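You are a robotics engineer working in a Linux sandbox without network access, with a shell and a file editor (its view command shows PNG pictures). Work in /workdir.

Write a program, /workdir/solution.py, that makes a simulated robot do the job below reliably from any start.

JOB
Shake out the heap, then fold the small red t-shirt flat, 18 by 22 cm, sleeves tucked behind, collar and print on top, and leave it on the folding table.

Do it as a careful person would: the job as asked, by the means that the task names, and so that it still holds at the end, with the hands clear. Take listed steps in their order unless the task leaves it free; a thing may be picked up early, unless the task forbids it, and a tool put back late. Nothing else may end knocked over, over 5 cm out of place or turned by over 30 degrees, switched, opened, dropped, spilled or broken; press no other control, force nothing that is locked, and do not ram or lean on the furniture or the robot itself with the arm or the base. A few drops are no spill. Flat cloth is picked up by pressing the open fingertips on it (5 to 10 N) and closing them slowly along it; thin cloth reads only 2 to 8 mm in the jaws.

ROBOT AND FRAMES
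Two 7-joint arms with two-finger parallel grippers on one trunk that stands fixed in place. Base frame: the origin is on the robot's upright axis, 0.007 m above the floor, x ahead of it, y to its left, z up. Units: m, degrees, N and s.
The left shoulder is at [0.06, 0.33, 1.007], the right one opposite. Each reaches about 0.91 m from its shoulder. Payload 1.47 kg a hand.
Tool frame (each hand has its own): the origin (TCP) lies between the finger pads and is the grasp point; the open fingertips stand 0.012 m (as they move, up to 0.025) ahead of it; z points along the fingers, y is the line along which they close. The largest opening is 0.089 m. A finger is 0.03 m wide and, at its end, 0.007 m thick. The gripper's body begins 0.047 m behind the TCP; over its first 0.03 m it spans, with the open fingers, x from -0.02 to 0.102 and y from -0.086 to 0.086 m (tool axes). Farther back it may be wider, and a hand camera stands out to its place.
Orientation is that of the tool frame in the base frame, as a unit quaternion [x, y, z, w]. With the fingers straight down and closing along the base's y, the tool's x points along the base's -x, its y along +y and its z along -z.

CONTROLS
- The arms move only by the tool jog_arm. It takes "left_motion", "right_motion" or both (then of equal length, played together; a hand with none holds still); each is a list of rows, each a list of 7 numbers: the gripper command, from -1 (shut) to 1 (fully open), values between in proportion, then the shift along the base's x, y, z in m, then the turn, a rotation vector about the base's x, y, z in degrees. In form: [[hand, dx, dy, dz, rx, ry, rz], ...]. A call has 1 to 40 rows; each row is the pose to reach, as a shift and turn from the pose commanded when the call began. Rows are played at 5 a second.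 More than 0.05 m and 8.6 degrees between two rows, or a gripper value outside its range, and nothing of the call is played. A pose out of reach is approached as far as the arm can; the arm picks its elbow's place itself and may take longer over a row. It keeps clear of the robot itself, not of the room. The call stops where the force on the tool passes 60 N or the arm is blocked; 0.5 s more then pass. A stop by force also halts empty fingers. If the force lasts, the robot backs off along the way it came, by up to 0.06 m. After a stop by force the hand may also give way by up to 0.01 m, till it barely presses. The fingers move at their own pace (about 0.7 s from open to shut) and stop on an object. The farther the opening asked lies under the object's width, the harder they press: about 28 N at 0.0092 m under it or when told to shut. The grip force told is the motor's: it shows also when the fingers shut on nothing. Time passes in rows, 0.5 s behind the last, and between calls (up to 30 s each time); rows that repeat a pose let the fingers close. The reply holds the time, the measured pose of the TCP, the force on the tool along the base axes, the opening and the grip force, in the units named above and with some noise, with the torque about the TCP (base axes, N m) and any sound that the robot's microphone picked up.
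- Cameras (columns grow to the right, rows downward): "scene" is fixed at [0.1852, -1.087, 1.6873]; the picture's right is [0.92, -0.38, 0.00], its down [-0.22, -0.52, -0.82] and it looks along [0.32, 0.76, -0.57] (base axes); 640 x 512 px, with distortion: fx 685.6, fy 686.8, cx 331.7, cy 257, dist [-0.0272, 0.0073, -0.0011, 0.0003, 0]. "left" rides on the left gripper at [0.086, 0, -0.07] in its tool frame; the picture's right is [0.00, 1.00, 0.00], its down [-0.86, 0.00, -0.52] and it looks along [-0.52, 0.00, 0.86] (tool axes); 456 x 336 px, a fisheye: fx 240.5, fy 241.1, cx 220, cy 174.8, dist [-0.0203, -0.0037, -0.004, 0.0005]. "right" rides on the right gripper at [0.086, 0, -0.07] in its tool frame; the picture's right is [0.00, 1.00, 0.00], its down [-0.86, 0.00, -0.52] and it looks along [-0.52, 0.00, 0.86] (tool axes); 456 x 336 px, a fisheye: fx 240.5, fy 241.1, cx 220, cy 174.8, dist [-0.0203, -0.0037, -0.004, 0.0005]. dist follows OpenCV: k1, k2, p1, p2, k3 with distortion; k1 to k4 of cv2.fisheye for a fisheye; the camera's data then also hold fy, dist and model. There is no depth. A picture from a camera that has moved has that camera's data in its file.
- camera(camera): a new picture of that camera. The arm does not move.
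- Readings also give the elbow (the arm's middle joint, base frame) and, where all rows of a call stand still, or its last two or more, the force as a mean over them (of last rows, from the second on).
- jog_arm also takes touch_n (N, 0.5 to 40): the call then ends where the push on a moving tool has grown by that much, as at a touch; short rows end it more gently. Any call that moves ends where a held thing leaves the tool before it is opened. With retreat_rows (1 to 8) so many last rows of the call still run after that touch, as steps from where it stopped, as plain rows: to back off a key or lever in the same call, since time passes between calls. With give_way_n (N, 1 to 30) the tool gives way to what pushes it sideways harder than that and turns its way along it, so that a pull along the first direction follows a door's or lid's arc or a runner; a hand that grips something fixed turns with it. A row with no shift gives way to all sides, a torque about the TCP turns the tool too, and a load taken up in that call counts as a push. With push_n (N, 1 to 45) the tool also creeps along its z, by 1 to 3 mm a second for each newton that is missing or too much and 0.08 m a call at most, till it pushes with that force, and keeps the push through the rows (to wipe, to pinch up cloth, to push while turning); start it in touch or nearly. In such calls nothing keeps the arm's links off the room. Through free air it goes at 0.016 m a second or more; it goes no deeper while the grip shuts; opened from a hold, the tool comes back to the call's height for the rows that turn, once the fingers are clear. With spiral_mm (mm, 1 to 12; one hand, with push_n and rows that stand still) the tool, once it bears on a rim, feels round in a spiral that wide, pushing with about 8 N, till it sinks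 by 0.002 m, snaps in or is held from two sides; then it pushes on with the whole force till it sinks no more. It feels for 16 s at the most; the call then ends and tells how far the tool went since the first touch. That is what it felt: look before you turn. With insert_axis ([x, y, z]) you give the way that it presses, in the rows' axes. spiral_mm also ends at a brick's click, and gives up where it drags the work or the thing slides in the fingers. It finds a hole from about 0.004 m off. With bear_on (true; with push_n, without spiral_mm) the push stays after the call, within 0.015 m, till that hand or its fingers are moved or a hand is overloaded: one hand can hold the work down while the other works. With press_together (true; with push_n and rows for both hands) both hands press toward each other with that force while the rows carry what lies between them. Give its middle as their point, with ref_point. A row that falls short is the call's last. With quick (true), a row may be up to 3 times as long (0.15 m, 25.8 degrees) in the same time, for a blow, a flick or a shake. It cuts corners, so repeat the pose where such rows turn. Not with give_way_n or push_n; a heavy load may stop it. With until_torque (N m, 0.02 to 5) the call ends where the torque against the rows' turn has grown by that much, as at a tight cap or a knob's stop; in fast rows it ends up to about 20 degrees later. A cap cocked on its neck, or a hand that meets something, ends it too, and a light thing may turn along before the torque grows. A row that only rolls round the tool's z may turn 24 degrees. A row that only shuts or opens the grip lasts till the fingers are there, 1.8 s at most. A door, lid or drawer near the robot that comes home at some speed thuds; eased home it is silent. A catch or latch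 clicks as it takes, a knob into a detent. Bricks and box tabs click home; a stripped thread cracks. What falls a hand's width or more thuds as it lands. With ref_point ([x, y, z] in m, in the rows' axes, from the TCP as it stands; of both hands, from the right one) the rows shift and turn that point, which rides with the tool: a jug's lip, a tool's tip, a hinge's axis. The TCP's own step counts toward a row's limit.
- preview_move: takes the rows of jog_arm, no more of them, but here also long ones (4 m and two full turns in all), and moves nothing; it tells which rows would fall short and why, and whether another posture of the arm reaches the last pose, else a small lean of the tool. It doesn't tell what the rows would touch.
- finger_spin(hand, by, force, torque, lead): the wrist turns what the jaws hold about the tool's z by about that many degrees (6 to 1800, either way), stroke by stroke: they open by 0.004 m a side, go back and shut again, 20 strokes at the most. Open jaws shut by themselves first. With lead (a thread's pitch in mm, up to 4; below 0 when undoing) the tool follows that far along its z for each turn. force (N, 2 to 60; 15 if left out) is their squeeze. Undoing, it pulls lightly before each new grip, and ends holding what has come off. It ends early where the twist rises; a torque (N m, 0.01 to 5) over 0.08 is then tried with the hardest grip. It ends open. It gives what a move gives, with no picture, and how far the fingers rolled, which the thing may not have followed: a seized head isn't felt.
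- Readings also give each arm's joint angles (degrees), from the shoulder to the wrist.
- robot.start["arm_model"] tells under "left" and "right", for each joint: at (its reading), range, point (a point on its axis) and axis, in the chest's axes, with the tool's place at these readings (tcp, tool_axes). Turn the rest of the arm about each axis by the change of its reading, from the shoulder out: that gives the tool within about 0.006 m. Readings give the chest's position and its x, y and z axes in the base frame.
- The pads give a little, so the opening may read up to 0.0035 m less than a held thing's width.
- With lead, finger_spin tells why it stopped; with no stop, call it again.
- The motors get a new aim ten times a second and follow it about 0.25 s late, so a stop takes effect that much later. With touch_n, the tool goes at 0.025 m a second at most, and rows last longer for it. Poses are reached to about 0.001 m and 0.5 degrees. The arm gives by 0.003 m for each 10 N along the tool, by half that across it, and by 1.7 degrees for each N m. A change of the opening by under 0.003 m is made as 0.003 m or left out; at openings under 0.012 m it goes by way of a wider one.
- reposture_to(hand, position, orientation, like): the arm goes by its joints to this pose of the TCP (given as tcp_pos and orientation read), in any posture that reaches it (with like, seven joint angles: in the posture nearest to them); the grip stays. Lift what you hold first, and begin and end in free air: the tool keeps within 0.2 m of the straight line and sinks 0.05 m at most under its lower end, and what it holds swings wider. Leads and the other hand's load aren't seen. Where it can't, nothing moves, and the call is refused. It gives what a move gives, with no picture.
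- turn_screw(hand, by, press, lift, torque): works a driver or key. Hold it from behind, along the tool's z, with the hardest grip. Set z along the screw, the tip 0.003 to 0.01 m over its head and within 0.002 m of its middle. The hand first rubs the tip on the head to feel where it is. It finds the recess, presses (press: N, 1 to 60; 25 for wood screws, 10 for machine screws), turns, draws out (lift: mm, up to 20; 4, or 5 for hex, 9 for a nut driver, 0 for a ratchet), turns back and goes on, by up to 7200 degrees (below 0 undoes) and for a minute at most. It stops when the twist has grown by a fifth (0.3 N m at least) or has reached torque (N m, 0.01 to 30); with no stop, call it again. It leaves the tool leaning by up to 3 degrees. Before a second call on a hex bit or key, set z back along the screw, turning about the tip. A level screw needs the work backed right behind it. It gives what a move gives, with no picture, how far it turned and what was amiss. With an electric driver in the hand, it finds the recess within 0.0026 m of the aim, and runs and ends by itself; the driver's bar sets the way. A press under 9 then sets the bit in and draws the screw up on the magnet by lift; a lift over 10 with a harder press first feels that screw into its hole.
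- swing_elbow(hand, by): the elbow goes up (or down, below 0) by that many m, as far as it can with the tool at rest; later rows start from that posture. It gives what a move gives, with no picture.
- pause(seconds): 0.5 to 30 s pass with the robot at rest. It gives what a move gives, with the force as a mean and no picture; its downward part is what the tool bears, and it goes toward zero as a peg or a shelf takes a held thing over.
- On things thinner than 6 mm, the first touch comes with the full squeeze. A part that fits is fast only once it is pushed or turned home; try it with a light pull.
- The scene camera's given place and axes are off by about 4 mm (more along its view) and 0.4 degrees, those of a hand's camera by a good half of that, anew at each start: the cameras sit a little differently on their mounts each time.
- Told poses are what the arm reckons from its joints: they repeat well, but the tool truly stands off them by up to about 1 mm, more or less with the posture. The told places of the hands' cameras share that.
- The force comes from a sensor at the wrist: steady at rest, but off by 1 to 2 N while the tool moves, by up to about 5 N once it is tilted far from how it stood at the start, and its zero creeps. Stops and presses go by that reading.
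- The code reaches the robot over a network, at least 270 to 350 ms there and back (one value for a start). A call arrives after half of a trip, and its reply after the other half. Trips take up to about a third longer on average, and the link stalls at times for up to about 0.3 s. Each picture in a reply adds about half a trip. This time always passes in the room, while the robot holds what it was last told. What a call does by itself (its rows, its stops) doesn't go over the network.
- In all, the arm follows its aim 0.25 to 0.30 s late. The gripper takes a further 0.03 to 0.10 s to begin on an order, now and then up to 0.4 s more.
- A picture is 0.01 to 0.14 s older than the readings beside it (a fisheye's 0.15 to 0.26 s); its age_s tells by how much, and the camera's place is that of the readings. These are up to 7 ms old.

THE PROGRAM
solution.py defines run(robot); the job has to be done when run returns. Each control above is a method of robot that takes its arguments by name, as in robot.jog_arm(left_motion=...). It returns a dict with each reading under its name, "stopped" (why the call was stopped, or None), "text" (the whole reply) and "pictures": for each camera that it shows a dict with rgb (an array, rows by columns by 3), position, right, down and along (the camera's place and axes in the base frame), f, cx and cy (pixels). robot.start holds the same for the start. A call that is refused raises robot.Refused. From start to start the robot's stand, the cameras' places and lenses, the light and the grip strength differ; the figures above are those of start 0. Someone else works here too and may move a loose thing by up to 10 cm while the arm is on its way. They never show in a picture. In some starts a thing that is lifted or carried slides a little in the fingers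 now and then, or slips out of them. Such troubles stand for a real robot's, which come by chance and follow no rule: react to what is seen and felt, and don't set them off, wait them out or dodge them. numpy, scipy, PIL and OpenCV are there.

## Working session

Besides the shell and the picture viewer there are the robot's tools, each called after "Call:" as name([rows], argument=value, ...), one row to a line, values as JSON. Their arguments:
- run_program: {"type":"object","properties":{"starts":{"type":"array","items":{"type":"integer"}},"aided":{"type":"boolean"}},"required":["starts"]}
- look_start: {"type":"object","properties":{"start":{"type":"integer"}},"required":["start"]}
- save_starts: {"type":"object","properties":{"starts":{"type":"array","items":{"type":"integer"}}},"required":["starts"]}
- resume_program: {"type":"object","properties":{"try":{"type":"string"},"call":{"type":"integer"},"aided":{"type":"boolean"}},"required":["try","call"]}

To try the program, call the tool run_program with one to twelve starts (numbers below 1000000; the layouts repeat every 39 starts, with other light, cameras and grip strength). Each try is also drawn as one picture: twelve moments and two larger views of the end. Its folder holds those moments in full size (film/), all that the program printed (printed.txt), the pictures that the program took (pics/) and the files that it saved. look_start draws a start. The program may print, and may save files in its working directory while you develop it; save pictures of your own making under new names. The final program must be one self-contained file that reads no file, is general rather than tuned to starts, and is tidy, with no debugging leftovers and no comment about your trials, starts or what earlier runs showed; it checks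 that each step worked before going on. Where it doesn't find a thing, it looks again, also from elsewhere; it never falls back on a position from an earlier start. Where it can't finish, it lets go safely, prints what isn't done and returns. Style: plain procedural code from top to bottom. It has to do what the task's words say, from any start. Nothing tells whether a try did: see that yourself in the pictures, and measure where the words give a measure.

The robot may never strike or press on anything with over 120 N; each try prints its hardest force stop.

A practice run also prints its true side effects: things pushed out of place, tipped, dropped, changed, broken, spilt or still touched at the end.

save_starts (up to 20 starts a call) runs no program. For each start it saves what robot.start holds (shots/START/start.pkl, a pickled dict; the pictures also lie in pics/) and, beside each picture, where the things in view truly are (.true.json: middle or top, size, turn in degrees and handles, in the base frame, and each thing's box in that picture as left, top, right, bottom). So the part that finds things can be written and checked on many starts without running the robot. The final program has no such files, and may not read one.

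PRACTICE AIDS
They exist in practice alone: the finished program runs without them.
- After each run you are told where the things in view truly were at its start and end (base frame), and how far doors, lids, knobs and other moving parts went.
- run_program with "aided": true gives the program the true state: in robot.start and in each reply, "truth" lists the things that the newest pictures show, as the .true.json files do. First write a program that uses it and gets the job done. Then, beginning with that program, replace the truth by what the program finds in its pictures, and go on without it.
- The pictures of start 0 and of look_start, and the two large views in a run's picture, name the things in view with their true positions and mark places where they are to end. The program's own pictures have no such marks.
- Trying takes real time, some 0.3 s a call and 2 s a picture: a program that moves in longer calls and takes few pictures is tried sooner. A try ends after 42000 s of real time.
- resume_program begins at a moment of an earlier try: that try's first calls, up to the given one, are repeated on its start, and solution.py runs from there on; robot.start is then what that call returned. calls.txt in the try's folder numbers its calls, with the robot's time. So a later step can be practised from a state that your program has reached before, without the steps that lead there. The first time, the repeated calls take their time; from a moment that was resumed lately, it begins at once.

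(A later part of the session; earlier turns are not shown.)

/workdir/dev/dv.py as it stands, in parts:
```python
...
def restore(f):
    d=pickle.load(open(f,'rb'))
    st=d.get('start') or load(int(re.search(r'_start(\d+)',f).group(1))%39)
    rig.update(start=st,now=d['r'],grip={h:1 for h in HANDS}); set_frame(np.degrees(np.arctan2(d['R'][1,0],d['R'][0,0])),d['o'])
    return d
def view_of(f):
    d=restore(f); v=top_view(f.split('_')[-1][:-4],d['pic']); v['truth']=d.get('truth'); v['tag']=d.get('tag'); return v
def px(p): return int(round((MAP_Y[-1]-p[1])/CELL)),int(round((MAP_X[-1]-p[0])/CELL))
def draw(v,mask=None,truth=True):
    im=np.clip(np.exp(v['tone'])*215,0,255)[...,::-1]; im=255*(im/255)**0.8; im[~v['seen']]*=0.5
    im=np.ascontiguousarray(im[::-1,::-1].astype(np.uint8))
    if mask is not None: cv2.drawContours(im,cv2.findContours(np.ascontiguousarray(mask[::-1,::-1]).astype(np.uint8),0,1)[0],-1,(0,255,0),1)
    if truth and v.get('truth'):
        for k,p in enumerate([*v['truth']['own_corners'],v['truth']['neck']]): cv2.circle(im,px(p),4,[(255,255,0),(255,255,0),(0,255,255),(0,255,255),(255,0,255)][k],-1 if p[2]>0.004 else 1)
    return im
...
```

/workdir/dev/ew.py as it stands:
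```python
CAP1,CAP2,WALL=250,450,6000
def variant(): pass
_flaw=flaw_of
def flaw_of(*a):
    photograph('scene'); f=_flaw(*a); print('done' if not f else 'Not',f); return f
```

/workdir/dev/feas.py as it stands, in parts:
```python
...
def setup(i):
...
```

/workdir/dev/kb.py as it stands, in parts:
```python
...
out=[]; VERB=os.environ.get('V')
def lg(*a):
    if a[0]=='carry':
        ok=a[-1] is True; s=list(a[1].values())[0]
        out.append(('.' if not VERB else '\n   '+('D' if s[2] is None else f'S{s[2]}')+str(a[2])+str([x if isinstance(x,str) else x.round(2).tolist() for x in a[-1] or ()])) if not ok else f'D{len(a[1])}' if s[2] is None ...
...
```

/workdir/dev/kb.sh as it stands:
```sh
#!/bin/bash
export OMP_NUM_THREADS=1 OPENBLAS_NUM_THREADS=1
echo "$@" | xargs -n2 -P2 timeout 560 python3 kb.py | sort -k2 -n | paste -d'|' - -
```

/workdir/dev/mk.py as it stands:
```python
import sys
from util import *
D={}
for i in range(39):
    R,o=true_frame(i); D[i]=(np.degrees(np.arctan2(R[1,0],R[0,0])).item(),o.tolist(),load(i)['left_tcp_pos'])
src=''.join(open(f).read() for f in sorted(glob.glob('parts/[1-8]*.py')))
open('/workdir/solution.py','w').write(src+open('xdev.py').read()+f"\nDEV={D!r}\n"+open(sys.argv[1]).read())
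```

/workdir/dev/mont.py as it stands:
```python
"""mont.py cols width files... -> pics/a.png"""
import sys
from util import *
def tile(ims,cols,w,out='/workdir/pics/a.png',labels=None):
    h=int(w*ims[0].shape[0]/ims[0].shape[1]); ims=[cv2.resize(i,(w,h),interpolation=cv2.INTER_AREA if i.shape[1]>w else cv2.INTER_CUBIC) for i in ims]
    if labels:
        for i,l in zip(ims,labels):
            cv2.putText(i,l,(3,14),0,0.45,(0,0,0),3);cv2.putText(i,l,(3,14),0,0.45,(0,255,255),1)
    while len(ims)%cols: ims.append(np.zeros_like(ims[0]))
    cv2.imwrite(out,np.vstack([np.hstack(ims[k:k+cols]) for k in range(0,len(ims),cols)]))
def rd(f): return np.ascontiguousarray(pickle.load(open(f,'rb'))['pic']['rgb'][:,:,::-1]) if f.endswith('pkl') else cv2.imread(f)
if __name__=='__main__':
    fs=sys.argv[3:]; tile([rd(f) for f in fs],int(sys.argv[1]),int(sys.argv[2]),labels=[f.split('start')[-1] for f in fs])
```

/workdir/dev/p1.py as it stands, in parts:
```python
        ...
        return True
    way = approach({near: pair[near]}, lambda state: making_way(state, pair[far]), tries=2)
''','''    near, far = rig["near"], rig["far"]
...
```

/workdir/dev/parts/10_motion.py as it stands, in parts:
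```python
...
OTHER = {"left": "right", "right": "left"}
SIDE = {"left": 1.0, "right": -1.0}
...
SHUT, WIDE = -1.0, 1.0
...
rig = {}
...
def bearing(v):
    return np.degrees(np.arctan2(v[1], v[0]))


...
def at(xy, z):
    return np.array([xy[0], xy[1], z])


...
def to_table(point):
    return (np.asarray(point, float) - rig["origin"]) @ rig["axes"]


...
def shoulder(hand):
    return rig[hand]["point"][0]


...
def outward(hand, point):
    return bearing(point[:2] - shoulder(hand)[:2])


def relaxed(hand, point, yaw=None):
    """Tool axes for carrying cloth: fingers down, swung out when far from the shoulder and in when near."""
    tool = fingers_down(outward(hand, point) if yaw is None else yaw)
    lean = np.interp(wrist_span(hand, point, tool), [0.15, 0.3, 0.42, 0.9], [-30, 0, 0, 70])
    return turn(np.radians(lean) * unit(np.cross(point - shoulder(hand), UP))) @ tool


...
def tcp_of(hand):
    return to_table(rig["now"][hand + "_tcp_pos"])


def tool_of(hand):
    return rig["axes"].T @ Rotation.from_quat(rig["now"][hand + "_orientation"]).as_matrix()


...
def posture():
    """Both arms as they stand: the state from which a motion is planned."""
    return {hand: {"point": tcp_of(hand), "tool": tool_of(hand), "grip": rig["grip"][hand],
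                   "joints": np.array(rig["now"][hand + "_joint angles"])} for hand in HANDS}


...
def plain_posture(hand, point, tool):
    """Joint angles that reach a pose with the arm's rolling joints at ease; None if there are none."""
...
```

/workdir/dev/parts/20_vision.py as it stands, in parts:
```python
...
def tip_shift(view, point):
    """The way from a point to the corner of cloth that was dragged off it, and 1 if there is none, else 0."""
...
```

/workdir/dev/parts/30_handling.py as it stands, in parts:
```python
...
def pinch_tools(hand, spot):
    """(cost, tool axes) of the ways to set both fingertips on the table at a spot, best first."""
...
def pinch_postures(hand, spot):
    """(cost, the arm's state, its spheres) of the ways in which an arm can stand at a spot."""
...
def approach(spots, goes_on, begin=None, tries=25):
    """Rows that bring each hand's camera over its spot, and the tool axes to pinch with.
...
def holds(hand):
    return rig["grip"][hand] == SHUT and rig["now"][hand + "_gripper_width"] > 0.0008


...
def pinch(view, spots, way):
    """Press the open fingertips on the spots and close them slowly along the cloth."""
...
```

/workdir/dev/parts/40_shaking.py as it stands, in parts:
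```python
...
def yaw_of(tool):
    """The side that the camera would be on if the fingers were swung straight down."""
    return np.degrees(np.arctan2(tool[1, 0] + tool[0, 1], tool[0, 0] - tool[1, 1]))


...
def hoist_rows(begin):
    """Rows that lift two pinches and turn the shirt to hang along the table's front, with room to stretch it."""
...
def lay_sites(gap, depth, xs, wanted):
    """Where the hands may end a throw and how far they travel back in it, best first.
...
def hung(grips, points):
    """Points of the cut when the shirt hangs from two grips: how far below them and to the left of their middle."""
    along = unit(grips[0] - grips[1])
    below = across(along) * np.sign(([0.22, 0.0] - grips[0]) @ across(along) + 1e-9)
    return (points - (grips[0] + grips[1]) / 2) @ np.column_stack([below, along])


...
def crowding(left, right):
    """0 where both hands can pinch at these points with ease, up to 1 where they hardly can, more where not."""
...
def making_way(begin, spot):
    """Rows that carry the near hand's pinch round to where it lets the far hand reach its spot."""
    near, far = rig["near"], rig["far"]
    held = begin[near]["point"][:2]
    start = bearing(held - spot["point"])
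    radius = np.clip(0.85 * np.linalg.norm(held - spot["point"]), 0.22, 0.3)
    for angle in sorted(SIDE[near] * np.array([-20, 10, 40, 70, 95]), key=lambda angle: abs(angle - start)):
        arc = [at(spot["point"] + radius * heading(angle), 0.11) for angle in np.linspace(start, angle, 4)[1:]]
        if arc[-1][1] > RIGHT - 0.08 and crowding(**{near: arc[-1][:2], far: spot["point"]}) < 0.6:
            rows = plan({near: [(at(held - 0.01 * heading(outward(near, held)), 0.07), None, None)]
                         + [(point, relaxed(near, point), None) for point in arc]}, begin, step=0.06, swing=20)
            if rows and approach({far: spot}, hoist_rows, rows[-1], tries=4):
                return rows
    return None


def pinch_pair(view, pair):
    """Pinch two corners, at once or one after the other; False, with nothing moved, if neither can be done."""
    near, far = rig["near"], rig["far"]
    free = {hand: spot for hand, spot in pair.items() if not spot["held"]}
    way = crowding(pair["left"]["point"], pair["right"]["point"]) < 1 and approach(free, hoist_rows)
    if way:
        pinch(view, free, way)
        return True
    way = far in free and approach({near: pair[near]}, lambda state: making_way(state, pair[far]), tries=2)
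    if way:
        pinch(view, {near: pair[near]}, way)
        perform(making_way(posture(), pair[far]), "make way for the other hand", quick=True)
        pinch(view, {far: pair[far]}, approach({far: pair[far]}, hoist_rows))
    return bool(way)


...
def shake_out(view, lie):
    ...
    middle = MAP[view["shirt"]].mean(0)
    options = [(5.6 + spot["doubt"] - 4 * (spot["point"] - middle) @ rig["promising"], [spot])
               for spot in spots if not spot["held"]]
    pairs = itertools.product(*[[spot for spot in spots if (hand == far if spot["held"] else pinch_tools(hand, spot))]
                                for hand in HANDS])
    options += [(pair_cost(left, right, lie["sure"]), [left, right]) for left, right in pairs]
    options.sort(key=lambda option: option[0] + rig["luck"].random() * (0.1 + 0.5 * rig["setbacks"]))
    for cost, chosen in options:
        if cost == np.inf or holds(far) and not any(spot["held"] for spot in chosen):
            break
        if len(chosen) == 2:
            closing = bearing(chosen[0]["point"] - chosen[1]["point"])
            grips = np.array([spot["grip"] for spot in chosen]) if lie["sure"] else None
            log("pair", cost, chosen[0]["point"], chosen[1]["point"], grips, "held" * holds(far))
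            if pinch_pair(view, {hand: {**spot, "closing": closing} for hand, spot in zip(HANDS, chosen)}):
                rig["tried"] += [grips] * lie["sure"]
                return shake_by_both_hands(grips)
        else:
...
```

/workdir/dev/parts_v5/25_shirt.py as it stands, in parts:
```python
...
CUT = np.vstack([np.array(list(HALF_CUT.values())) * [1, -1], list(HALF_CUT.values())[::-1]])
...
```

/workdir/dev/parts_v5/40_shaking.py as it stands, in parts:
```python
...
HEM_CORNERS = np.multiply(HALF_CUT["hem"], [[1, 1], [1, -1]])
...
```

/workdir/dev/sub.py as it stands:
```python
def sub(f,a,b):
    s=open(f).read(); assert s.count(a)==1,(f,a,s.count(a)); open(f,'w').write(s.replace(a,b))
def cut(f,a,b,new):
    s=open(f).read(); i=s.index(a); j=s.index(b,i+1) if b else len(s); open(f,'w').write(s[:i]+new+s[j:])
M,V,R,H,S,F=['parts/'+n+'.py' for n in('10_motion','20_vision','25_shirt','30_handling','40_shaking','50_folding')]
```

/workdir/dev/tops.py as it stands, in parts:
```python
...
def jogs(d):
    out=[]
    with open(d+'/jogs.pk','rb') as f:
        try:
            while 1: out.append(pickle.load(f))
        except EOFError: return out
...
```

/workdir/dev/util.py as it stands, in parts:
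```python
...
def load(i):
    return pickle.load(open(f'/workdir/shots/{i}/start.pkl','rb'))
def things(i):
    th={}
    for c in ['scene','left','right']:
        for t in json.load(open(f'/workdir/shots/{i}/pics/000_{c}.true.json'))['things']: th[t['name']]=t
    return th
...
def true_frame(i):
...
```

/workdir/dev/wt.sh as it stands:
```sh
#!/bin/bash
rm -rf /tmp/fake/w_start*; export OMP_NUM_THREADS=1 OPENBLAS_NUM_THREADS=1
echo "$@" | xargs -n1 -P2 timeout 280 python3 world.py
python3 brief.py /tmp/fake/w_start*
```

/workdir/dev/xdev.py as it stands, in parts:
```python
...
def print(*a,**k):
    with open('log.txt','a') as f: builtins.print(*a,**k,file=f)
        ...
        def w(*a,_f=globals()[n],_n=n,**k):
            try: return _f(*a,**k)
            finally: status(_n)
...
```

```bash
cd /workdir/dev; cat feas.py dv.py fake.py brief.py; cat util.py | head -60
```

```text
from dv import *
def setup(i):
    R,o=true_frame(i); s=load(i); rig.update(start=s,now=s,grip={h:1.0 for h in HANDS},luck=np.random.default_rng(0),setbacks=0,why=None)
    set_frame(np.degrees(np.arctan2(R[1,0],R[0,0])),o); rig['near']=min(HANDS,key=lambda h:np.linalg.norm(shoulder(h)[:2]-[0,-0.05])); rig['far']=OTHER[rig['near']]
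    now={}
    for h,poses in((rig['far'],parking_poses(rig['far'])),(rig['near'],lookout_poses(rig['near'],FRONT-0.03,-0.07))):
        for p,M,_ in poses:
            q=min((np.array([a,0,0,90,0,90,0.]) for a in range(-150,151,5)),key=lambda q:np.linalg.norm(arm_pose(h,q)[0]-p)); p0,M0=arm_pose(h,q)[:2]
            for k in np.linspace(0,1,12):
                q=None if q is None else follow(h,q,p0+k*(p-p0),turn(k*turn_between(M0,M))@M0)
            if q is not None and room_gap(arm_balls(h,q))>0.015: break
        now.update({h+'_joint angles':q,h+'_tcp_pos':rig['axes']@p+rig['origin'],h+'_orientation':Rotation.from_matrix(rig['axes']@M).as_quat(),h+'_gripper_width':0.089})
    rig['now']=now
def ideal(lie,poly):
    m=cells_within(placed(lie,poly)); return {'shirt':m,'seen':m|True}
STRIP=np.array([(0,-.09),(.4,-.09),(.42,-.048),(.42,.048),(.4,.09),(0,.09)])
"""dev helpers that load the solution's parts"""
import sys,re
from util import *
import util
from mont import tile
for f in sorted(glob.glob('/workdir/dev/parts/*.py')): exec(compile(open(f).read(),f,'exec'))
def log(*a): pass
def restore(f):
    d=pickle.load(open(f,'rb'))
    st=d.get('start') or load(int(re.search(r'_start(\d+)',f).group(1))%39)
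    rig.update(start=st,now=d['r'],grip={h:1 for h in HANDS}); set_frame(np.degrees(np.arctan2(d['R'][1,0],d['R'][0,0])),d['o'])
    return d
def view_of(f):
    d=restore(f); v=top_view(f.split('_')[-1][:-4],d['pic']); v['truth']=d.get('truth'); v['tag']=d.get('tag'); return v
def px(p): return int(round((MAP_Y[-1]-p[1])/CELL)),int(round((MAP_X[-1]-p[0])/CELL))
def draw(v,mask=None,truth=True):
    im=np.clip(np.exp(v['tone'])*215,0,255)[...,::-1]; im=255*(im/255)**0.8; im[~v['seen']]*=0.5
    im=np.ascontiguousarray(im[::-1,::-1].astype(np.uint8))
    if mask is not None: cv2.drawContours(im,cv2.findContours(np.ascontiguousarray(mask[::-1,::-1]).astype(np.uint8),0,1)[0],-1,(0,255,0),1)
    if truth and v.get('truth'):
        for k,p in enumerate([*v['truth']['own_corners'],v['truth']['neck']]): cv2.circle(im,px(p),4,[(255,255,0),(255,255,0),(0,255,255),(0,255,255),(255,0,255)][k],-1 if p[2]>0.004 else 1)
    return im
def crop(im): return im[40:335,170:540]
if __name__=='__main__':
    ims=[];fs=sys.argv[3:]
    for f in fs:
        v=view_of(f); ims.append(crop(draw(v,shirt_cells(v))))
    tile(ims,int(sys.argv[1]),int(sys.argv[2]),labels=[f.split('start')[-1][:-4] for f in fs])
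"""kinematic stand-in for the robot, for dry runs"""
import sys,importlib.util,copy
from util import *
import kin
from scipy.spatial.transform import Rotation as Rot
class Fake:
    class Refused(Exception): pass
    def __init__(s,i):
        s.start=load(i); s.r={k:v for k,v in s.start.items() if k not in('pictures','arm_model')}; s.r['text']=''; s.r['truth']=list(things(i).values()); s.z=true_frame(i)[1][2]
    def preview_move(s,**k): return dict(s.r)
    def reposture_to(s,hand,position,orientation,like):
        s.r.update({hand+'_tcp_pos':position,hand+'_orientation':orientation,hand+'_joint angles':np.round(like,1).tolist(),'stopped':None}); return dict(s.r)
    def pause(s,**k): return dict(s.r)
    def camera(s,camera): return {**s.r,'pictures':{camera:s.start['pictures'][camera]}}
    def jog_arm(s,left_motion=None,right_motion=None,quick=False,touch_n=None,**k):
        s.r['stopped']=None
        for h,rows in(('left',left_motion),('right',right_motion)):
            if rows is None: continue
            assert 1<=len(rows)<=40
            p0=np.array(s.r[h+'_tcp_pos']);M0=Rot.from_quat(s.r[h+'_orientation']);q=s.r[h+'_joint angles'];lp,lM=p0,M0
            for row in rows:
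                p=p0+row[1:4];M=Rot.from_rotvec(row[4:],degrees=True)*M0
                assert np.linalg.norm(p-lp)<=0.05*(3 if quick else 1),np.linalg.norm(p-lp)
                assert np.degrees((M*lM.inv()).magnitude())<=8.6*(3 if quick else 1)
                if touch_n and p[2]<s.z+0.025: s.r['stopped']='the force on the tool changed by as much as was asked';p,M=lp,lM;break
                q=kin.track(s.start['arm_model'][h],np.array(q)*[1,1,.98,1,1,1,1],p,M.as_matrix(),1);lp,lM=p,M
            s.r.update({h+'_tcp_pos':p.tolist(),h+'_orientation':M.as_quat().tolist(),h+'_joint angles':np.round(q,1).tolist(),h+'_gripper_width':max(0.003,(row[0]+1)*0.0445)});n=len(rows)
        s.r['t']=round(s.r['t']+0.85+0.2*n,1)
        return dict(s.r)
if __name__=='__main__':
    os.makedirs('/tmp/fake',exist_ok=True);os.chdir('/tmp/fake')
    for i in sys.argv[1:]:
        sp=importlib.util.spec_from_file_location('sol','/workdir/solution.py');m=importlib.util.module_from_spec(sp);sp.loader.exec_module(m)
        print('=== start',i)
        try: m.run(Fake(int(i)))
        except RuntimeError as e:
            import traceback; print('FAIL',e,[f.lineno for f in traceback.extract_tb(e.__traceback__)],traceback.extract_tb(e.__traceback__)[-2].line)
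"""one line per run"""
import sys,re
import numpy as np
M={'H':(0,.155),'A':(.247,.152),'C':(.233,.196),'T':(.315,.246),'S':(.378,.15),'N':(.42,.048)}
def name(g):
    d,k=min((np.hypot(g[0]-x,abs(g[1])-y),k) for k,(x,y) in M.items()); return (k if d<0.06 else '?')+'rl'[int(g[1]>0)]
for d in sorted(sys.argv[1:] if __name__=="__main__" else [],key=lambda d:int(d.split('start')[-1])):
    out=[];pend=None;n=0;t=''
    for l in open(d+'/log.txt'):
        w=l.split()
        if not w: continue
        if w[0]=='==': out.append(f"|{w[3][1:]}"); t=w[2]; n=0
        elif w[0]=='pair':
            m=re.search(r'(\[\[.*\]\])',l); pend=''.join(map(name,eval(m.group(1)))) if m else 'CREASE' if 'crease' in l else '??'; pend='-'*n+pend; n+=1
        elif w[0]=='carry': out.append(('SW' if 'None None' in l else 'S'+l.split(')}')[0][-4:] if l.count(':(')==2 else 'F'+l.split('{')[1][0]) if w[-1]=='True' else '.')
        elif len(w)>1 and w[1]=='pinch' and pend: out.append(pend+('s' if l.count(']w')==1 else '')); pend=None
        elif w[0]=='HINDERED': out.append('!<'+' '.join(w[1:]).replace('found no safe way to','nw')[:50]+'>')
        elif w[0] in('rect','GONE','STOPPED','done','Not','The','CAP','short') or 'Error' in w[0]: out.append(l.strip()[:60])
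    print(d.split('start')[-1],t,' '.join(out))
import pickle,numpy as np,json,cv2,glob,os
def load(i):
    return pickle.load(open(f'/workdir/shots/{i}/start.pkl','rb'))
def things(i):
    th={}
    for c in ['scene','left','right']:
        for t in json.load(open(f'/workdir/shots/{i}/pics/000_{c}.true.json'))['things']: th[t['name']]=t
    return th
def Rz(a): return np.array([[np.cos(a),-np.sin(a),0],[np.sin(a),np.cos(a),0],[0,0,1]])
def true_frame(i):
    th=things(i)
    if 'towel warmer door' in th and 'folding table' not in th:
        d=th['towel warmer door']; v=np.array(d['pivot'])-np.array(d['handles'][0])
        # in table frame pivot (0.074,0.629), handle (0.034,0.245)
        a=np.arctan2(v[1],v[0])-np.arctan2(0.384,0.040); R=Rz(a)
        return R,np.array(d['handles'][0])-R@np.array([0.034,0.245,0.2])
    if 'folding table' not in th: return None,None
    T=th['folding table']; return Rz(np.radians(T['yaw']+90)),np.array(T['top'])
def project(pic,P):
    P=np.asarray(P,float); d=P-np.asarray(pic['position'])
    x=d@np.asarray(pic['right']);y=d@np.asarray(pic['down']);z=d@np.asarray(pic['along'])
    k=pic['dist']
    if pic['model']=='fisheye':
        r=np.hypot(x,y)+1e-12; t=np.arctan2(r,z); t2=t*t
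        td=t*(1+t2*(k[0]+t2*(k[1]+t2*(k[2]+t2*k[3])))); u=x/r*td; v=y/r*td; ok=t<1.15
    else:
        ok=z>0.05; z=np.maximum(z,0.05); x=x/z;y=y/z;r2=x*x+y*y; g=1+r2*(k[0]+r2*(k[1]+r2*k[4]))
        u=x*g+2*k[2]*x*y+k[3]*(r2+2*x*x); v=y*g+k[2]*(r2+2*y*y)+2*k[3]*x*y; ok&=r2<1.2
    return np.stack([np.where(ok,pic['cx']+pic['f']*u,-9),np.where(ok,pic['cy']+pic['fy']*v,-9)],-1)
def ray(pic,uv):
    K=np.array([[pic['f'],0,pic['cx']],[0,pic['fy'],pic['cy']],[0,0,1]])
    uv=np.asarray(uv,float).reshape(-1,1,2)
    n=(cv2.fisheye.undistortPoints if pic['model']=='fisheye' else cv2.undistortPoints)(uv,K,np.asarray(pic['dist'],float)).reshape(-1,2)
    d=n[:,:1]*np.asarray(pic['right'])+n[:,1:]*np.asarray(pic['down'])+np.asarray(pic['along'])
    return d/np.linalg.norm(d,axis=1,keepdims=True)
```

```bash
cd /workdir; python3 - <<'E'
import json,glob
for f in sorted(glob.glob('shots/0/pics/*scene*.true.json')):
    for t in json.load(open(f)) if isinstance(json.load(open(f)),list) else json.load(open(f)).get('things',[]):
        if 'shirt' in t['name']: print(t)
E
ls runs | tail -14; ls runs/023_start19 | head; cat runs/023_start19/printed.txt | tail -20
```

```text
{'name': 'small red t-shirt', 'centre': [0.578, -0.111, 0.872], 'corners': [[0.49, -0.136, 0.865], [0.65, -0.195, 0.86], [0.639, -0.028, 0.848], [0.512, 0.007, 0.859]], 'top_z': 0.931, 'own_corners': [[0.639, -0.105, 0.848], [0.558, -0.133, 0.883], [0.514, 0.0, 0.847], [0.651, -0.165, 0.847]], 'lies_open': 0.21, 'neck': [0.537, -0.113, 0.855], 'box': [269, 263, 388, 338]}
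022_start7
022_start9
023_start10
023_start11
023_start12
023_start16
023_start17
023_start18
023_start19
023_start21
023_start22
023_start29
023_start7
023_start8
calls.txt
film
film.png
jogs.pk
log.txt
pics
printed.txt
s001_top_right.pkl
s002_top_right.pkl
s003_near_right.pkl
```

```bash
cd /workdir/dev; python3 - <<'E'
from sub import *
sub('kb.py',"def lg(*a):\n","def lg(*a):\n    if a[0]=='stroke': out.append('('+','.join(str(round(100*x)) for x in a[1:])+')')\n")
sub('feas.py',"setbacks=0,why=None)","setbacks=0,why=None,draws=0,gap=0,promising=np.array([0.7,0]),tried=[])")
E
./kb.sh 0 12 30 8 3 5 10 16 18 22 7 29 2 11 17 20
```

```text
11 -49 F(4)F(4)..F(4)F(4)..D2(3,3) S0.01/45(6,5) 7s|17 -49 F(4)F(4)F(4)F(4)..D2(3,3) S0.01/45(6,5) 6s
2 -49 F(4)F(4)F(4)F(4)...D2(3,3). S0.01/None(6,6) 8s|20 -43 F(4)F(4)....<could not reach the shirt's si>...F(4)....D2(3,3)..... S0.233/None(6,6) 27s
29 -43 F(4)F(4)...F(4).F(4)....D2(3,3)..... S0.233/None(6,6) 24s|7 -39 F(4)F(4)F(4)F(4)....D2(3,3)... S0.19/None(6,5) 16s
8 -5 F(4)F(4)F(4)F(4)..D2(3,3). S0.01/None(6,6) 7s|30 -2 F(4)F(4)F(3)F(4)...D2(3,3). S0.01/None(6,6) 9s
0 -1 F(4)F(4)F(4)F(4)..D2(3,3) S0.01/45(6,5) 4s|12 0 F(4)F(4)F(4)F(4)...D2(3,3). S0.01/None(6,5) 9s
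5 40 F(4)F(4)F(4)F(4)..D2(3,3) S0.01/45(6,6) 3s|10 44 F(4)F(4)F(4)F(4)..D2(3,3) S0.01/45(6,6) 4s
22 47 F(4)F(4)F(4)F(4)..D2(3,3) S0.01/45(6,6) 5s|18 49 F(4)F(4)F(4)F(4)..D2(3,3) S0.01/45(6,6) 5s
16 52 F(4)F(4)F(4)F(4)..D2(3,3) S0.01/45(6,6) 5s|3 52 F(4)F(4)F(4)F(4)..D2(3,3) S0.01/45(6,6) 4s
```

```bash
cd /workdir/dev; python3 mk.py ew.py && time ./wt.sh 0 3 7 2 12 10
```

```text
0 52s |.18 |.18 |.43 TypeError: can't multiply sequence by non-int of type 'numpy
2 51s |.14 |.23 |.4 TypeError: can't multiply sequence by non-int of type 'numpy
3 52s |.16 |.21 |.39 TypeError: can't multiply sequence by non-int of type 'numpy
7 33s |.21 |.37 TypeError: can't multiply sequence by non-int of type 'numpy
10 52s |.18 |.21 |.43 TypeError: can't multiply sequence by non-int of type 'numpy
12 35s |.22 |.43 TypeError: can't multiply sequence by non-int of type 'numpy
real	0m8.221s
user	0m13.844s
sys	0m0.630s
```

```bash
cd /workdir/dev; tail -20 /tmp/fake/w_start0/log.txt
```

```text
Traceback (most recent call last):
  File "/workdir/solution.py", line 1711, in run
    try: _run(Spy(robot))
         ~~~~^^^^^^^^^^^^
  File "/workdir/solution.py", line 1648, in run
    shake_out_and_fold()
    ~~~~~~~~~~~~~~~~~~^^
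  File "/workdir/solution.py", line 1629, in shake_out_and_fold
    if next_step(attempt):
       ~~~~~~~~~^^^^^^^^^
  File "/workdir/solution.py", line 1699, in next_step
    return _step(attempt)
  File "/workdir/solution.py", line 1589, in next_step
    shake_out(view, lie)
    ~~~~~~~~~^^^^^^^^^^^
  File "/workdir/solution.py", line 1336, in shake_out
    log("pair", cost, chosen[0]["point"], chosen[1]["point"], grips, "held" * holds(far))
                                                                     ~~~~~~~^~~~~~~~~~~~
TypeError: can't multiply sequence by non-int of type 'numpy.bool'
```

```bash
cd /workdir/dev; python3 - <<'E'
from sub import *
sub(S,'"held" * holds(far)','"held" * bool(holds(far))')
sub('brief.py',"pend='-'*n+pend; n+=1","pend='-'*n+pend+'*'*('held' in l); n+=1")
sub('brief.py',"elif w[0]=='carry'","elif w[0]=='single' and w[-1]=='True': pend='1'\n        elif w[0]=='carry'")
E
python3 mk.py ew.py && time ./wt.sh 0 3 7 2 12 10
```

```text
0 254s |.18 1s |.18 1s |.43 ?? |.74 HlTl* |.92 |.92 -HlTl* |.92 |.92 -HlTl* |.92 |.92 -HlNl* |.78 |.78 HlHr |.92 Fr |.73 Fr |.52 . . SW |.52 S.010 |.28 rect 0.195 0.221 0.986 82.000 done None The shirt is shaken out and folded, and lies on the table wi
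2 253s |.14 1s |.23 1s |.4 -?? |.72 TrHr* |.88 HrHl |.88 -HrHl |.88 -HlTl |.88 |.88 HlHr* |.88 Fr |.7 Fr |.5 . . . SW |.5 . S.010 |.27 rect 0.193 0.218 0.913 53.560 done None The shirt is shaken out and folded, and lies on the table wi
3 248s |.16 1s |.21 1s |.39 -??s !<found the shirt moved (left room [0.012, 0.179, 0.> |.25 1s |.38 ??s !<found the shirt moved (left room [-0.014, 0.161, 0> |.25 1s |.33 ??s |.71 HrTr* |.86 |.86 Fl |.67 Fl |.48 . . SW |.48 . S.010 |.26 rect 0.187 0.208 0.996 77.720 done None The shirt is shaken out and folded, and lies on the table wi
7 266s |.21 1s |.37 -?? |.66 NlTr* |.9 |.9 --NlHl |.78 HlHr |.92 Fr |.73 Fr |.52 . . . . SW |.52 . . . S.190 |.35 rect 0.196 0.272 0.979 45.920 Not the fold is uneven or off size, 20 by 27 cm !<the fold is uneven or off size, 20 by 27 cm (right> |.35 1s |.4 ??s |.64 HrTr* |.92 CAP
10 168s |.18 1s |.21 1s |.43 ??s |.79 HrTr* |.96 |.96 Fl |.76 Fl |.54 . . SW |.54 . S.010 |.3 rect 0.197 0.229 0.917 58.040 done None The shirt is shaken out and folded, and lies on the table wi
12 144s |.22 1s |.43 Hl?l |.69 HlHr* |.88 Fr |.7 Fr |.5 . . SW |.5 S.010 |.26 rect 0.192 0.210 0.990 78.320 done None The shirt is shaken out and folded, and lies on the table wi
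real	1m3.739s
user	1m54.343s
sys	0m1.804s
```

```bash
cd /workdir/dev; grep -v "^  shift" /tmp/fake/w_start0/log.txt | sed -n 18,62p | cut -c1-200
```

```text
== s005 52s 0.43 -0.846
   lie 0.329 False up -127.370 [0.05, 0.102] 0.987 area 0.063
   pair -1.883 [-0.071, 0.178] [0.046, -0.278] None 
   shift [0.0, 0.002] 0.008
   shift [0.002, -0.002] 0.013
59s/4 pinch l[-0.071, 0.18, 0.041]w3.0 r[0.048, -0.28, 0.041]w3.0
63s/4 stretch l[-0.11, 0.185, 0.43]w3.0 r[-0.11, -0.305, 0.43]w3.0
66s/4 stretch l[-0.11, 0.183, 0.43]w3.0 r[-0.11, -0.303, 0.43]w3.0
   laid 0.487 False False [0.12, 0.0] ([-0.115, -0.07] 0.000)
   stroke 0.043
72s/4 let_go l[-0.115, 0.169, 0.04]w3.0 r[-0.14, -0.344, 0.16]w28.0
== s009 74s 0.74 -0.846
   lie 0.988 True down -38.084 [-0.205, 0.066] 0.997 area 0.110
   pair 0.771 [-0.115, 0.169] [0.183, 0.058] [[0.0, 0.149], [0.312, 0.234]] held
   shift [0.002, 0.002] 0.007
81s/5 pinch l[-0.115, 0.169, 0.04]w3.0 r[0.185, 0.06, 0.046]w3.0
84s/5 stretch l[-0.11, 0.109, 0.43]w3.0 r[-0.11, -0.229, 0.43]w3.0
87s/5 stretch l[-0.11, 0.112, 0.43]w3.0 r[-0.11, -0.232, 0.43]w3.0
   laid 0.344 True False [0.24, 0.0] ([-0.135, -0.12] 0.000)
   stroke 0.043
94s/5 let_go l[-0.135, 0.048, 0.04]w3.0 r[-0.16, -0.323, 0.16]w28.0
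== s012 96s 0.92 -0.846
== s013 97s 0.92 -0.846
   lie 1.739 True up -71.775 [-0.008, 0.098] 0.998 area 0.138
   pair -0.459 [-0.135, 0.048] [0.131, 0.137] [[0.0, 0.149], [0.007, -0.145]] held
   pair 1.090 [-0.135, 0.048] [-0.132, -0.27] [[0.0, 0.149], [0.312, 0.234]] held
   shift [0.0, -0.002] 0.012
104s/6 pinch l[-0.135, 0.048, 0.04]w3.0 r[-0.132, -0.272, 0.041]w3.0
107s/6 stretch l[-0.11, 0.109, 0.43]w3.0 r[-0.11, -0.229, 0.43]w3.0
110s/6 stretch l[-0.11, 0.112, 0.43]w3.0 r[-0.11, -0.232, 0.43]w3.0
   laid 0.344 True False [0.24, 0.0] ([-0.135, -0.12] 0.000)
   stroke 0.043
116s/6 let_go l[-0.135, 0.048, 0.04]w3.0 r[-0.16, -0.323, 0.16]w28.0
== s016 118s 0.92 -0.846
== s017 119s 0.92 -0.846
   lie 1.729 True up -72.597 [-0.007, 0.097] 0.998 area 0.138
   pair -0.486 [-0.135, 0.048] [0.136, 0.133] [[0.0, 0.149], [0.009, -0.147]] held
   pair 1.957 [-0.135, 0.048] [-0.139, -0.271] [[0.0, 0.149], [0.312, 0.236]] held
   shift [0.0, -0.002] 0.013
126s/8 pinch l[-0.135, 0.048, 0.04]w3.0 r[-0.139, -0.273, 0.041]w3.0
129s/8 stretch l[-0.11, 0.11, 0.43]w3.0 r[-0.11, -0.23, 0.43]w3.0
132s/8 stretch l[-0.11, 0.113, 0.43]w3.0 r[-0.11, -0.233, 0.43]w3.0
   laid 0.346 True False [0.24, 0.0] ([-0.135, -0.13] 0.000)
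   stroke 0.043
138s/8 let_go l[-0.135, 0.039, 0.04]w3.0 r[-0.16, -0.334, 0.16]w28.0
```

```bash
cd /workdir/dev; cat > t60.py <<'E'
from feas import *
import dv
f=sys.argv[1]; d=restore(f); rig.update(near='right',far='left',luck=np.random.default_rng(0),why=None,setbacks=0); rig['grip']['left']=SHUT
L=tcp_of('left')[:2]; print(L, posture()['left']['joints'], yaw_of(tool_of('left')), shoulder('left'), shoulder('right'))
for Rp in ([0.131,0.137],[0.13,0.11],[0.13,0.08],[0.1,0.137]):
    Rp=np.array(Rp); c=bearing(L-Rp)
    sp=lambda p:{"point":p,"closing":c,"leeway":90,"opening":0.04}
    print(Rp,'crowd',round(crowding(L,Rp),2),'tools',len(pinch_tools('right',sp(Rp))),'post',len(pinch_postures('right',sp(Rp))),'held',bool(approach({'right':sp(Rp)},hoist_rows)),rig['why'],'nohoist',bool(approach({'right':sp(Rp)},lambda s:1)),'both',bool(approach({'left':sp(L),'right':sp(Rp)},hoist_rows)),rig['why'])
E
python3 t60.py /tmp/fake/w_start0/s013_top_right.pkl
```

```text
[-0.135       0.04797085] [ 38.5  18.    3.7 113.2  -2.   32.9 -42.5] -85.13417581976995 [-0.57887131  0.43676932  0.161     ] [-0.56991652 -0.22316994  0.161     ]
[0.131 0.137] crowd 0.94 tools 11 post 10 held False ('left', 'room', array([-0.2       ,  0.16008391,  0.43      ])) nohoist True both False ('arms', array([0.1046    , 0.11666861, 0.09833333]))
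[0.13 0.11] crowd 0.65 tools 19 post 16 held False ('arms', array([0.02620377, 0.0797429 , 0.25253692])) nohoist True both False ('arms', array([0.0905    , 0.08220291, 0.13      ]))
[0.13 0.08] crowd 0.52 tools 31 post 27 held False ('arms', array([0.02728854, 0.06040872, 0.24423545])) nohoist True both False ('arms', array([0.11025   , 0.06760146, 0.0825    ]))
[0.1   0.137] crowd 0.94 tools 15 post 11 held False ('arms', array([0.08175   , 0.12175146, 0.0825    ])) nohoist True both False ('arms', array([0.08175   , 0.12175146, 0.0825    ]))
```

```bash
cd /workdir/dev; python3 - <<'E'
from sub import *
sub(S,'''    """Rows that carry the near hand's pinch round to where it lets the far hand reach its spot."""''','''    """Rows that carry the near hand's pinch round to where it lets the far hand take and lift its spot."""''')
sub(S,'''            if rows and approach({far: spot}, hoist_rows, rows[-1], tries=4):''','''            if rows and (hoist_rows(rows[-1]) if spot["held"] else approach({far: spot}, hoist_rows, rows[-1], tries=4)):''')
sub(S,'''    way = far in free and approach({near: pair[near]}, lambda state: making_way(state, pair[far]), tries=2)''','''    way = approach({near: pair[near]}, lambda state: making_way(state, pair[far]), tries=2)''')
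sub(S,'''        pinch(view, {far: pair[far]}, approach({far: pair[far]}, hoist_rows))
''','''        if far in free:
            pinch(view, {far: pair[far]}, approach({far: pair[far]}, hoist_rows))
''')
sub(S,'''        if cost == np.inf or holds(far) and not any(spot["held"] for spot in chosen):
''','''        if cost == np.inf or holds(far) and (cost > options[0][0] + 0.8 or not any(spot["held"] for spot in chosen)):
''')
E
cat > t61.py <<'E'
"""held far corner: can the near hand take the forward corner?"""
from feas import *
import dv,time
from fake import Fake
for i in map(int,sys.argv[1:]):
    out=[]
    for kind in ('diag','side'):
      for tw in (-75,0,75):
        setup(i); near,far=rig['near'],rig['far']; s=SIDE[far]
        grips=np.array([[0,0.15*s],[0.312,0.234*(s if kind=='side' else -s)]])[::int(s)]
        gap=np.linalg.norm(grips[0]-grips[1]); below=hung(grips,CUT)[:,0]; depth=max(below.max(),0.27)
        end,travel=lay_sites(gap,depth,[-0.135 if kind=='side' else -0.115],hung(grips,HEM_CORNERS))[0]
        P=at(end+[0,s*gap/2],0.04); M=relaxed(far,P,outward(far,P)+tw); q=plain_posture(far,P,M)
        if q is None: out.append('x'); continue
        rig['now'].update({far+'_joint angles':q,far+'_tcp_pos':rig['axes']@P+rig['origin'],far+'_orientation':Rotation.from_matrix(rig['axes']@M).as_quat(),far+'_gripper_width':0.003}); rig['grip'][far]=SHUT
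        tg=[[0.008,-0.147*s]]+([[0.312,0.234*s]] if kind=='diag' else [])
        for t in tg:
            p=end+0.95*hung(grips,np.array(t)); t0=time.time()
            pair={far:{'point':P[:2],'held':True},near:{'point':p,'closing':bearing(p-P[:2]),'leeway':90,'opening':0.04,'held':False}}
            c=crowding(pair['left']['point'],pair['right']['point'])
            a=approach({near:pair[near]},hoist_rows); b=approach({near:pair[near]},lambda st:making_way(st,pair[far]),tries=2); n=approach({near:pair[near]},lambda st:1)
            out.append(f"{kind}{tw:+d} {P[:2].round(2)} {p.round(2)} c{c:.1f} {'A' if a else '-'}{'B' if b else '-'}{'n' if n else '-'} {time.time()-t0:.0f}s")
    print(i,round(rig['yaw']),*out,sep='\n  ')
E
export OMP_NUM_THREADS=1; (python3 t61.py 0 7 > /tmp/a.txt & python3 t61.py 3 2 > /tmp/b.txt; wait); paste /tmp/a.txt /tmp/b.txt
```

```text
0	3
  -1	  52
  diag-75 [-0.12  0.2 ] [-0.29 -0.04] c0.0 A-n 1s	  diag-75 [-0.12 -0.31] [-0.29 -0.07] c0.4 A-n 2s
  diag-75 [-0.12  0.2 ] [0.17 0.06] c0.0 ABn 0s	  diag-75 [-0.12 -0.31] [ 0.17 -0.17] c0.0 ABn 1s
  diag+0 [-0.12  0.2 ] [-0.29 -0.04] c0.0 A-n 1s	  diag+0 [-0.12 -0.31] [-0.29 -0.07] c0.4 A-n 2s
  diag+0 [-0.12  0.2 ] [0.17 0.06] c0.0 ABn 0s	  diag+0 [-0.12 -0.31] [ 0.17 -0.17] c0.0 ABn 1s
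  diag+75 [-0.12  0.2 ] [-0.29 -0.04] c0.0 A-n 1s	  diag+75 [-0.12 -0.31] [-0.29 -0.07] c0.4 A-n 1s
  diag+75 [-0.12  0.2 ] [0.17 0.06] c0.0 ABn 0s	  diag+75 [-0.12 -0.31] [ 0.17 -0.17] c0.0 ABn 1s
  side-75 [-0.14  0.04] [0.14 0.1 ] c0.6 -Bn 0s	  side-75 [-0.14 -0.23] [ 0.14 -0.29] c0.0 ABn 1s
  side+0 [-0.14  0.04] [0.14 0.1 ] c0.6 -Bn 0s	  side+0 [-0.14 -0.23] [ 0.14 -0.29] c0.0 ABn 1s
  side+75 [-0.14  0.04] [0.14 0.1 ] c0.6 -Bn 1s	  side+75 [-0.14 -0.23] [ 0.14 -0.29] c0.0 ABn 1s
7	2
  -39	  -49
  diag-75 [-0.12  0.21] [-0.29 -0.03] c0.1 --- 1s	  diag-75 [-0.12  0.18] [-0.29 -0.06] c0.3 --n 1s
  diag-75 [-0.12  0.21] [0.17 0.07] c0.0 ABn 1s	  diag-75 [-0.12  0.18] [0.17 0.04] c0.0 ABn 1s
  diag+0 [-0.12  0.21] [-0.29 -0.03] c0.1 --- 1s	  diag+0 [-0.12  0.18] [-0.29 -0.06] c0.3 --n 1s
  diag+0 [-0.12  0.21] [0.17 0.07] c0.0 ABn 1s	  diag+0 [-0.12  0.18] [0.17 0.04] c0.0 ABn 1s
  diag+75 [-0.12  0.21] [-0.29 -0.03] c0.1 --- 1s	  diag+75 [-0.12  0.18] [-0.29 -0.06] c0.3 --n 1s
  diag+75 [-0.12  0.21] [0.17 0.07] c0.0 ABn 1s	  diag+75 [-0.12  0.18] [0.17 0.04] c0.0 ABn 1s
  side-75 [-0.14  0.05] [0.14 0.11] c0.6 ABn 1s	  side-75 [-0.14  0.04] [0.14 0.1 ] c0.2 ABn 1s
  side+0 [-0.14  0.05] [0.14 0.11] c0.6 ABn 1s	  side+0 [-0.14  0.04] [0.14 0.1 ] c0.2 ABn 1s
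  side+75 [-0.14  0.05] [0.14 0.11] c0.6 ABn 1s	  side+75 [-0.14  0.04] [0.14 0.1 ] c0.2 ABn 1s
```

```bash
cd /workdir/dev; cat t53.py t51.py; cat mont.py
```

```text
"""close-ups of the far hand after making way"""
from dv import *
from tops import jogs
ims=[];lab=[]
for d in sys.argv[1:]:
    J=jogs(d)
    for f in sorted(glob.glob(d+'/s*_near_*')):
        dd=pickle.load(open(f,'rb')); h=f.split('_')[-1][:-4]; r=dd['r']
        if r[h+'_gripper_width']>0.05 and r[OTHER[h]+'_gripper_width']<0.012:
            v=view_of(f); im=draw(v); b=[b for a,k,b in J if 'push_n' in k and b['t']>r['t']][0]
            p=to_table(b[h+'_tcp_pos']); y=(rig['axes'].T@Rotation.from_quat(b[h+'_orientation']).as_matrix())[:,1]*0.02
            cv2.line(im,px(p-y),px(p+y),(0,200,0),1); cv2.circle(im,px(tcp_of(OTHER[h])),5,(255,0,0),-1)
            ims.append(im[130:340,230:530]); lab.append(d.split('start')[-1]+f.split('/')[-1][:4]+f" w{b[h+'_gripper_width']*1000:.1f}")
tile(ims,5,360,labels=lab)
from rec import *
import dv
np.set_printoptions(precision=3,suppress=True,linewidth=200)
v,lie=get('23.12s012')
print(shoulder('left'),shoulder('right'),rig['yaw'])
for name_ in('route','descent','hoist_rows'):
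    def w(*a,_f=getattr(dv,name_),_n=name_,**k):
        r=_f(*a,**k); print(_n,bool(r) or rig['why']); return r
    setattr(dv,name_,w)
p={'left':np.array([-0.016,0.03]),'right':np.array([-0.142,-0.213])}
sp={h:dict(point=p[h],closing=bearing(p['left']-p['right']),leeway=90,opening=0.04) for h in HANDS}
print(crowding(**p),[len(pinch_tools(h,sp[h])) for h in HANDS],[len(pinch_postures(h,sp[h])) for h in HANDS])
print(bool(dv.approach(sp,dv.hoist_rows,tries=3)))
for c,tool in pinch_tools('left',sp['left'])[:5]:
    j=plain_posture('left',at(p['left'],0.035),tool); print(j, j is not None and [round(room_gap(b[None]),3) for b in arm_balls('left',j)][:7])
_rg=dv.room_gap
def rg(b):
    g=_rg(b)
    if g<0.018 and len(b)>10:
        c=b[:,None,:3]; o=np.linalg.norm(np.maximum(np.maximum(FURNITURE[:,0]-c,c-FURNITURE[:,1]),0),axis=2)-b[:,3:]; i,j=np.unravel_index(o.argmin(),o.shape); print('ball',i,b[i],'box',j,g, LAST)
    return g
_f=dv.follow
def fo(*a):
    global LAST
    r=_f(*a); LAST=r; return r
arms={h:pinch_postures(h,sp[h])[0][1] for h in HANDS}
dv.room_gap=rg; dv.follow=fo
dv.hoist_rows({**arms,'spare':1})
for i in range(39):
    R,o=true_frame(i); s=(np.array([0.06,0.33,1.007])-o)@R; t=(np.array([0.06,-0.33,1.007])-o)@R; print(i,s[:2],t[:2],end='; ')
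"""mont.py cols width files... -> pics/a.png"""
import sys
from util import *
def tile(ims,cols,w,out='/workdir/pics/a.png',labels=None):
    h=int(w*ims[0].shape[0]/ims[0].shape[1]); ims=[cv2.resize(i,(w,h),interpolation=cv2.INTER_AREA if i.shape[1]>w else cv2.INTER_CUBIC) for i in ims]
    if labels:
        for i,l in zip(ims,labels):
            cv2.putText(i,l,(3,14),0,0.45,(0,0,0),3);cv2.putText(i,l,(3,14),0,0.45,(0,255,255),1)
    while len(ims)%cols: ims.append(np.zeros_like(ims[0]))
    cv2.imwrite(out,np.vstack([np.hstack(ims[k:k+cols]) for k in range(0,len(ims),cols)]))
def rd(f): return np.ascontiguousarray(pickle.load(open(f,'rb'))['pic']['rgb'][:,:,::-1]) if f.endswith('pkl') else cv2.imread(f)
if __name__=='__main__':
    fs=sys.argv[3:]; tile([rd(f) for f in fs],int(sys.argv[1]),int(sys.argv[2]),labels=[f.split('start')[-1] for f in fs])
```

```bash
cd /workdir/dev; cat > t62.py <<'E'
"""tip_shift on close-ups of the far hand after making way"""
from dv import *
from tops import jogs
ims=[];lab=[]
for d in sys.argv[1:]:
    J=jogs(d)
    for f in sorted(glob.glob(d+'/s*_near_*')):
        dd=pickle.load(open(f,'rb')); h=f.split('_')[-1][:-4]; r=dd['r']
        if r[h+'_gripper_width']>0.05 and r[OTHER[h]+'_gripper_width']<0.012:
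            v=view_of(f); im=draw(v); b=[b for a,k,b in J if 'push_n' in k and b['t']>r['t']]
            if not b: continue
            b=b[0]; p=to_table(b[h+'_tcp_pos'])[:2]; s,w=tip_shift(v,p)
            cv2.circle(im,px(p),3,(0,200,0),1)
            if not w: cv2.circle(im,px(p+s),3,(255,255,255),-1); cv2.circle(im,px(p+s),3,(0,0,0),1)
            c=px(p); im=cv2.copyMakeBorder(im,70,70,70,70,0)[c[1]:c[1]+140,c[0]:c[0]+140]
            ims.append(im); lab.append(d.split('start')[-1]+f.split('/')[-1][:4]+f" w{b[h+'_gripper_width']*1000:.1f}")
tile(ims,8,190,labels=lab)
E
python3 t62.py ../runs/023_start*; sed -n 1,13p t51.py > t63.py; python3 t63.py | tail -8
```

```text
[-0.565  0.463  0.149] [-0.564 -0.197  0.149] -0.08758517307720373
0 [49, 136] [45, 121]
hoist_rows ('left', 'room', array([-0.2  ,  0.105,  0.43 ]))
hoist_rows ('left', 'room', array([-0.2  ,  0.105,  0.43 ]))
hoist_rows ('left', 'room', array([-0.2  ,  0.105,  0.43 ]))
False
```

View /workdir/pics/a.png

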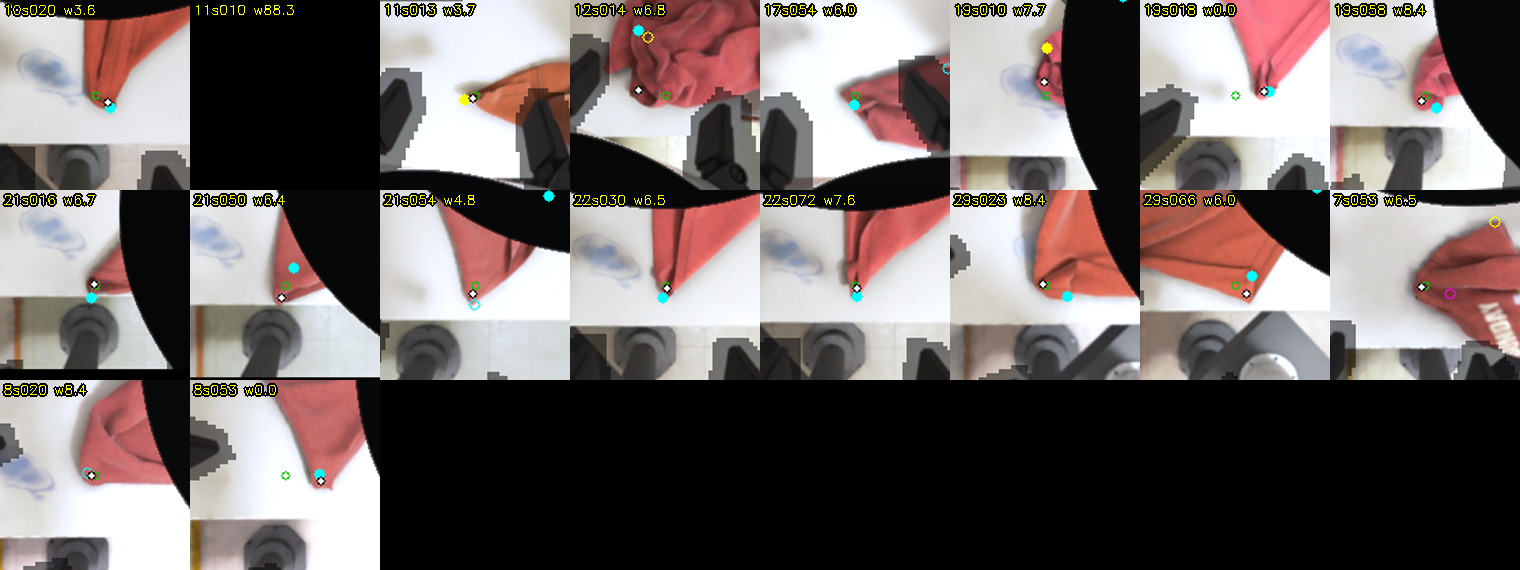

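```bash
cd /workdir/dev; sed -n '1,4p;9,10p;15,28p' t51.py | sed 's/FURNITURE/rig["room"]/g' > t63.py; python3 t63.py | tail -22; python3 - <<'E'
from util import *
for i in range(39):
    R,o=true_frame(i); s=(np.array([0.06,0.33,1.007])-o)@R
    if s[1]>0.4: print(i,s.round(3),end='; ')
for i in (12,0):
  R,o=true_frame(i)
  for n,t in things(i).items():
    if 'towel' in n or 'rail' in n: print(n,{k:(((np.array(v)-o)@R).round(3) if k in('centre','top','middle') else v) for k,v in t.items() if k in('centre','top','size','middle','yaw')})
E
```

```text
0 [-0.579  0.437  0.161]; 1 [-0.577  0.44   0.161]; 4 [-0.582  0.454  0.156]; 8 [-0.622  0.45   0.152]; 9 [-0.637  0.447  0.149]; 12 [-0.567  0.47   0.148]; 14 [-0.628  0.448  0.158]; 15 [-0.555  0.431  0.148]; 19 [-0.597  0.446  0.15 ]; 21 [-0.578  0.454  0.159]; 25 [-0.57   0.444  0.147]; 26 [-0.594  0.451  0.16 ]; 28 [-0.6    0.448  0.16 ]; 30 [-0.589  0.471  0.152]; 34 [-0.573  0.435  0.145]; 35 [-0.586  0.464  0.161]; 37 [-0.562  0.441  0.154]; 38 [-0.588  0.46   0.16 ]; towel warmer door {'centre': array([0.088, 0.419, 0.199])}
towel warmer switch {'centre': array([0.088, 0.27 , 0.034])}
towel warmer door {'centre': array([0.088, 0.419, 0.199])}
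towel warmer switch {'centre': array([0.089, 0.27 , 0.034])}  File "/workdir/dev/t63.py", line 5
    setattr(dv,name_,w)
IndentationError: unexpected indent
```

```bash
cd /workdir/dev; sed -n '1,4p;10,11p;16,29p' t51.py | sed 's/FURNITURE/rig["room"]/g' | grep -v "^for i in range" > t63.py; python3 t63.py | tail -22
```

```text
ball 6 [-0.529  0.538  0.446  0.05 ] box 8 0.0175998088493432 [ 35.401 -12.14   -2.232  95.172  -0.769  55.509  33.171]
ball 6 [-0.534  0.54   0.446  0.05 ] box 8 0.015420615565702678 [ 36.601 -13.987  -0.451  95.991  -0.142  57.982  36.089]
ball 6 [-0.532  0.54   0.445  0.05 ] box 8 0.016128473596976986 [ 36.67  -13.298  -1.394  95.58   -0.563  57.332  35.259]
ball 6 [-0.534  0.538  0.446  0.05 ] box 8 0.017967145063604986 [ 40.366 -15.656   3.259  96.644   1.55   60.283  43.45 ]
ball 6 [-0.529  0.538  0.446  0.05 ] box 8 0.017632351766738233 [ 35.353 -12.139  -2.192  95.172  -0.754  55.509  33.161]
ball 6 [-0.534  0.54   0.446  0.05 ] box 8 0.015492530209510094 [ 36.502 -13.987  -0.37   95.991  -0.108  57.982  36.067]
ball 6 [-0.531  0.54   0.445  0.05 ] box 8 0.01611443341139042 [ 36.69  -13.298  -1.411  95.58   -0.57   57.332  35.263]
ball 6 [-0.534  0.538  0.446  0.05 ] box 8 0.01797278667439073 [ 40.357 -15.656   3.265  96.644   1.554  60.284  43.448]
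```

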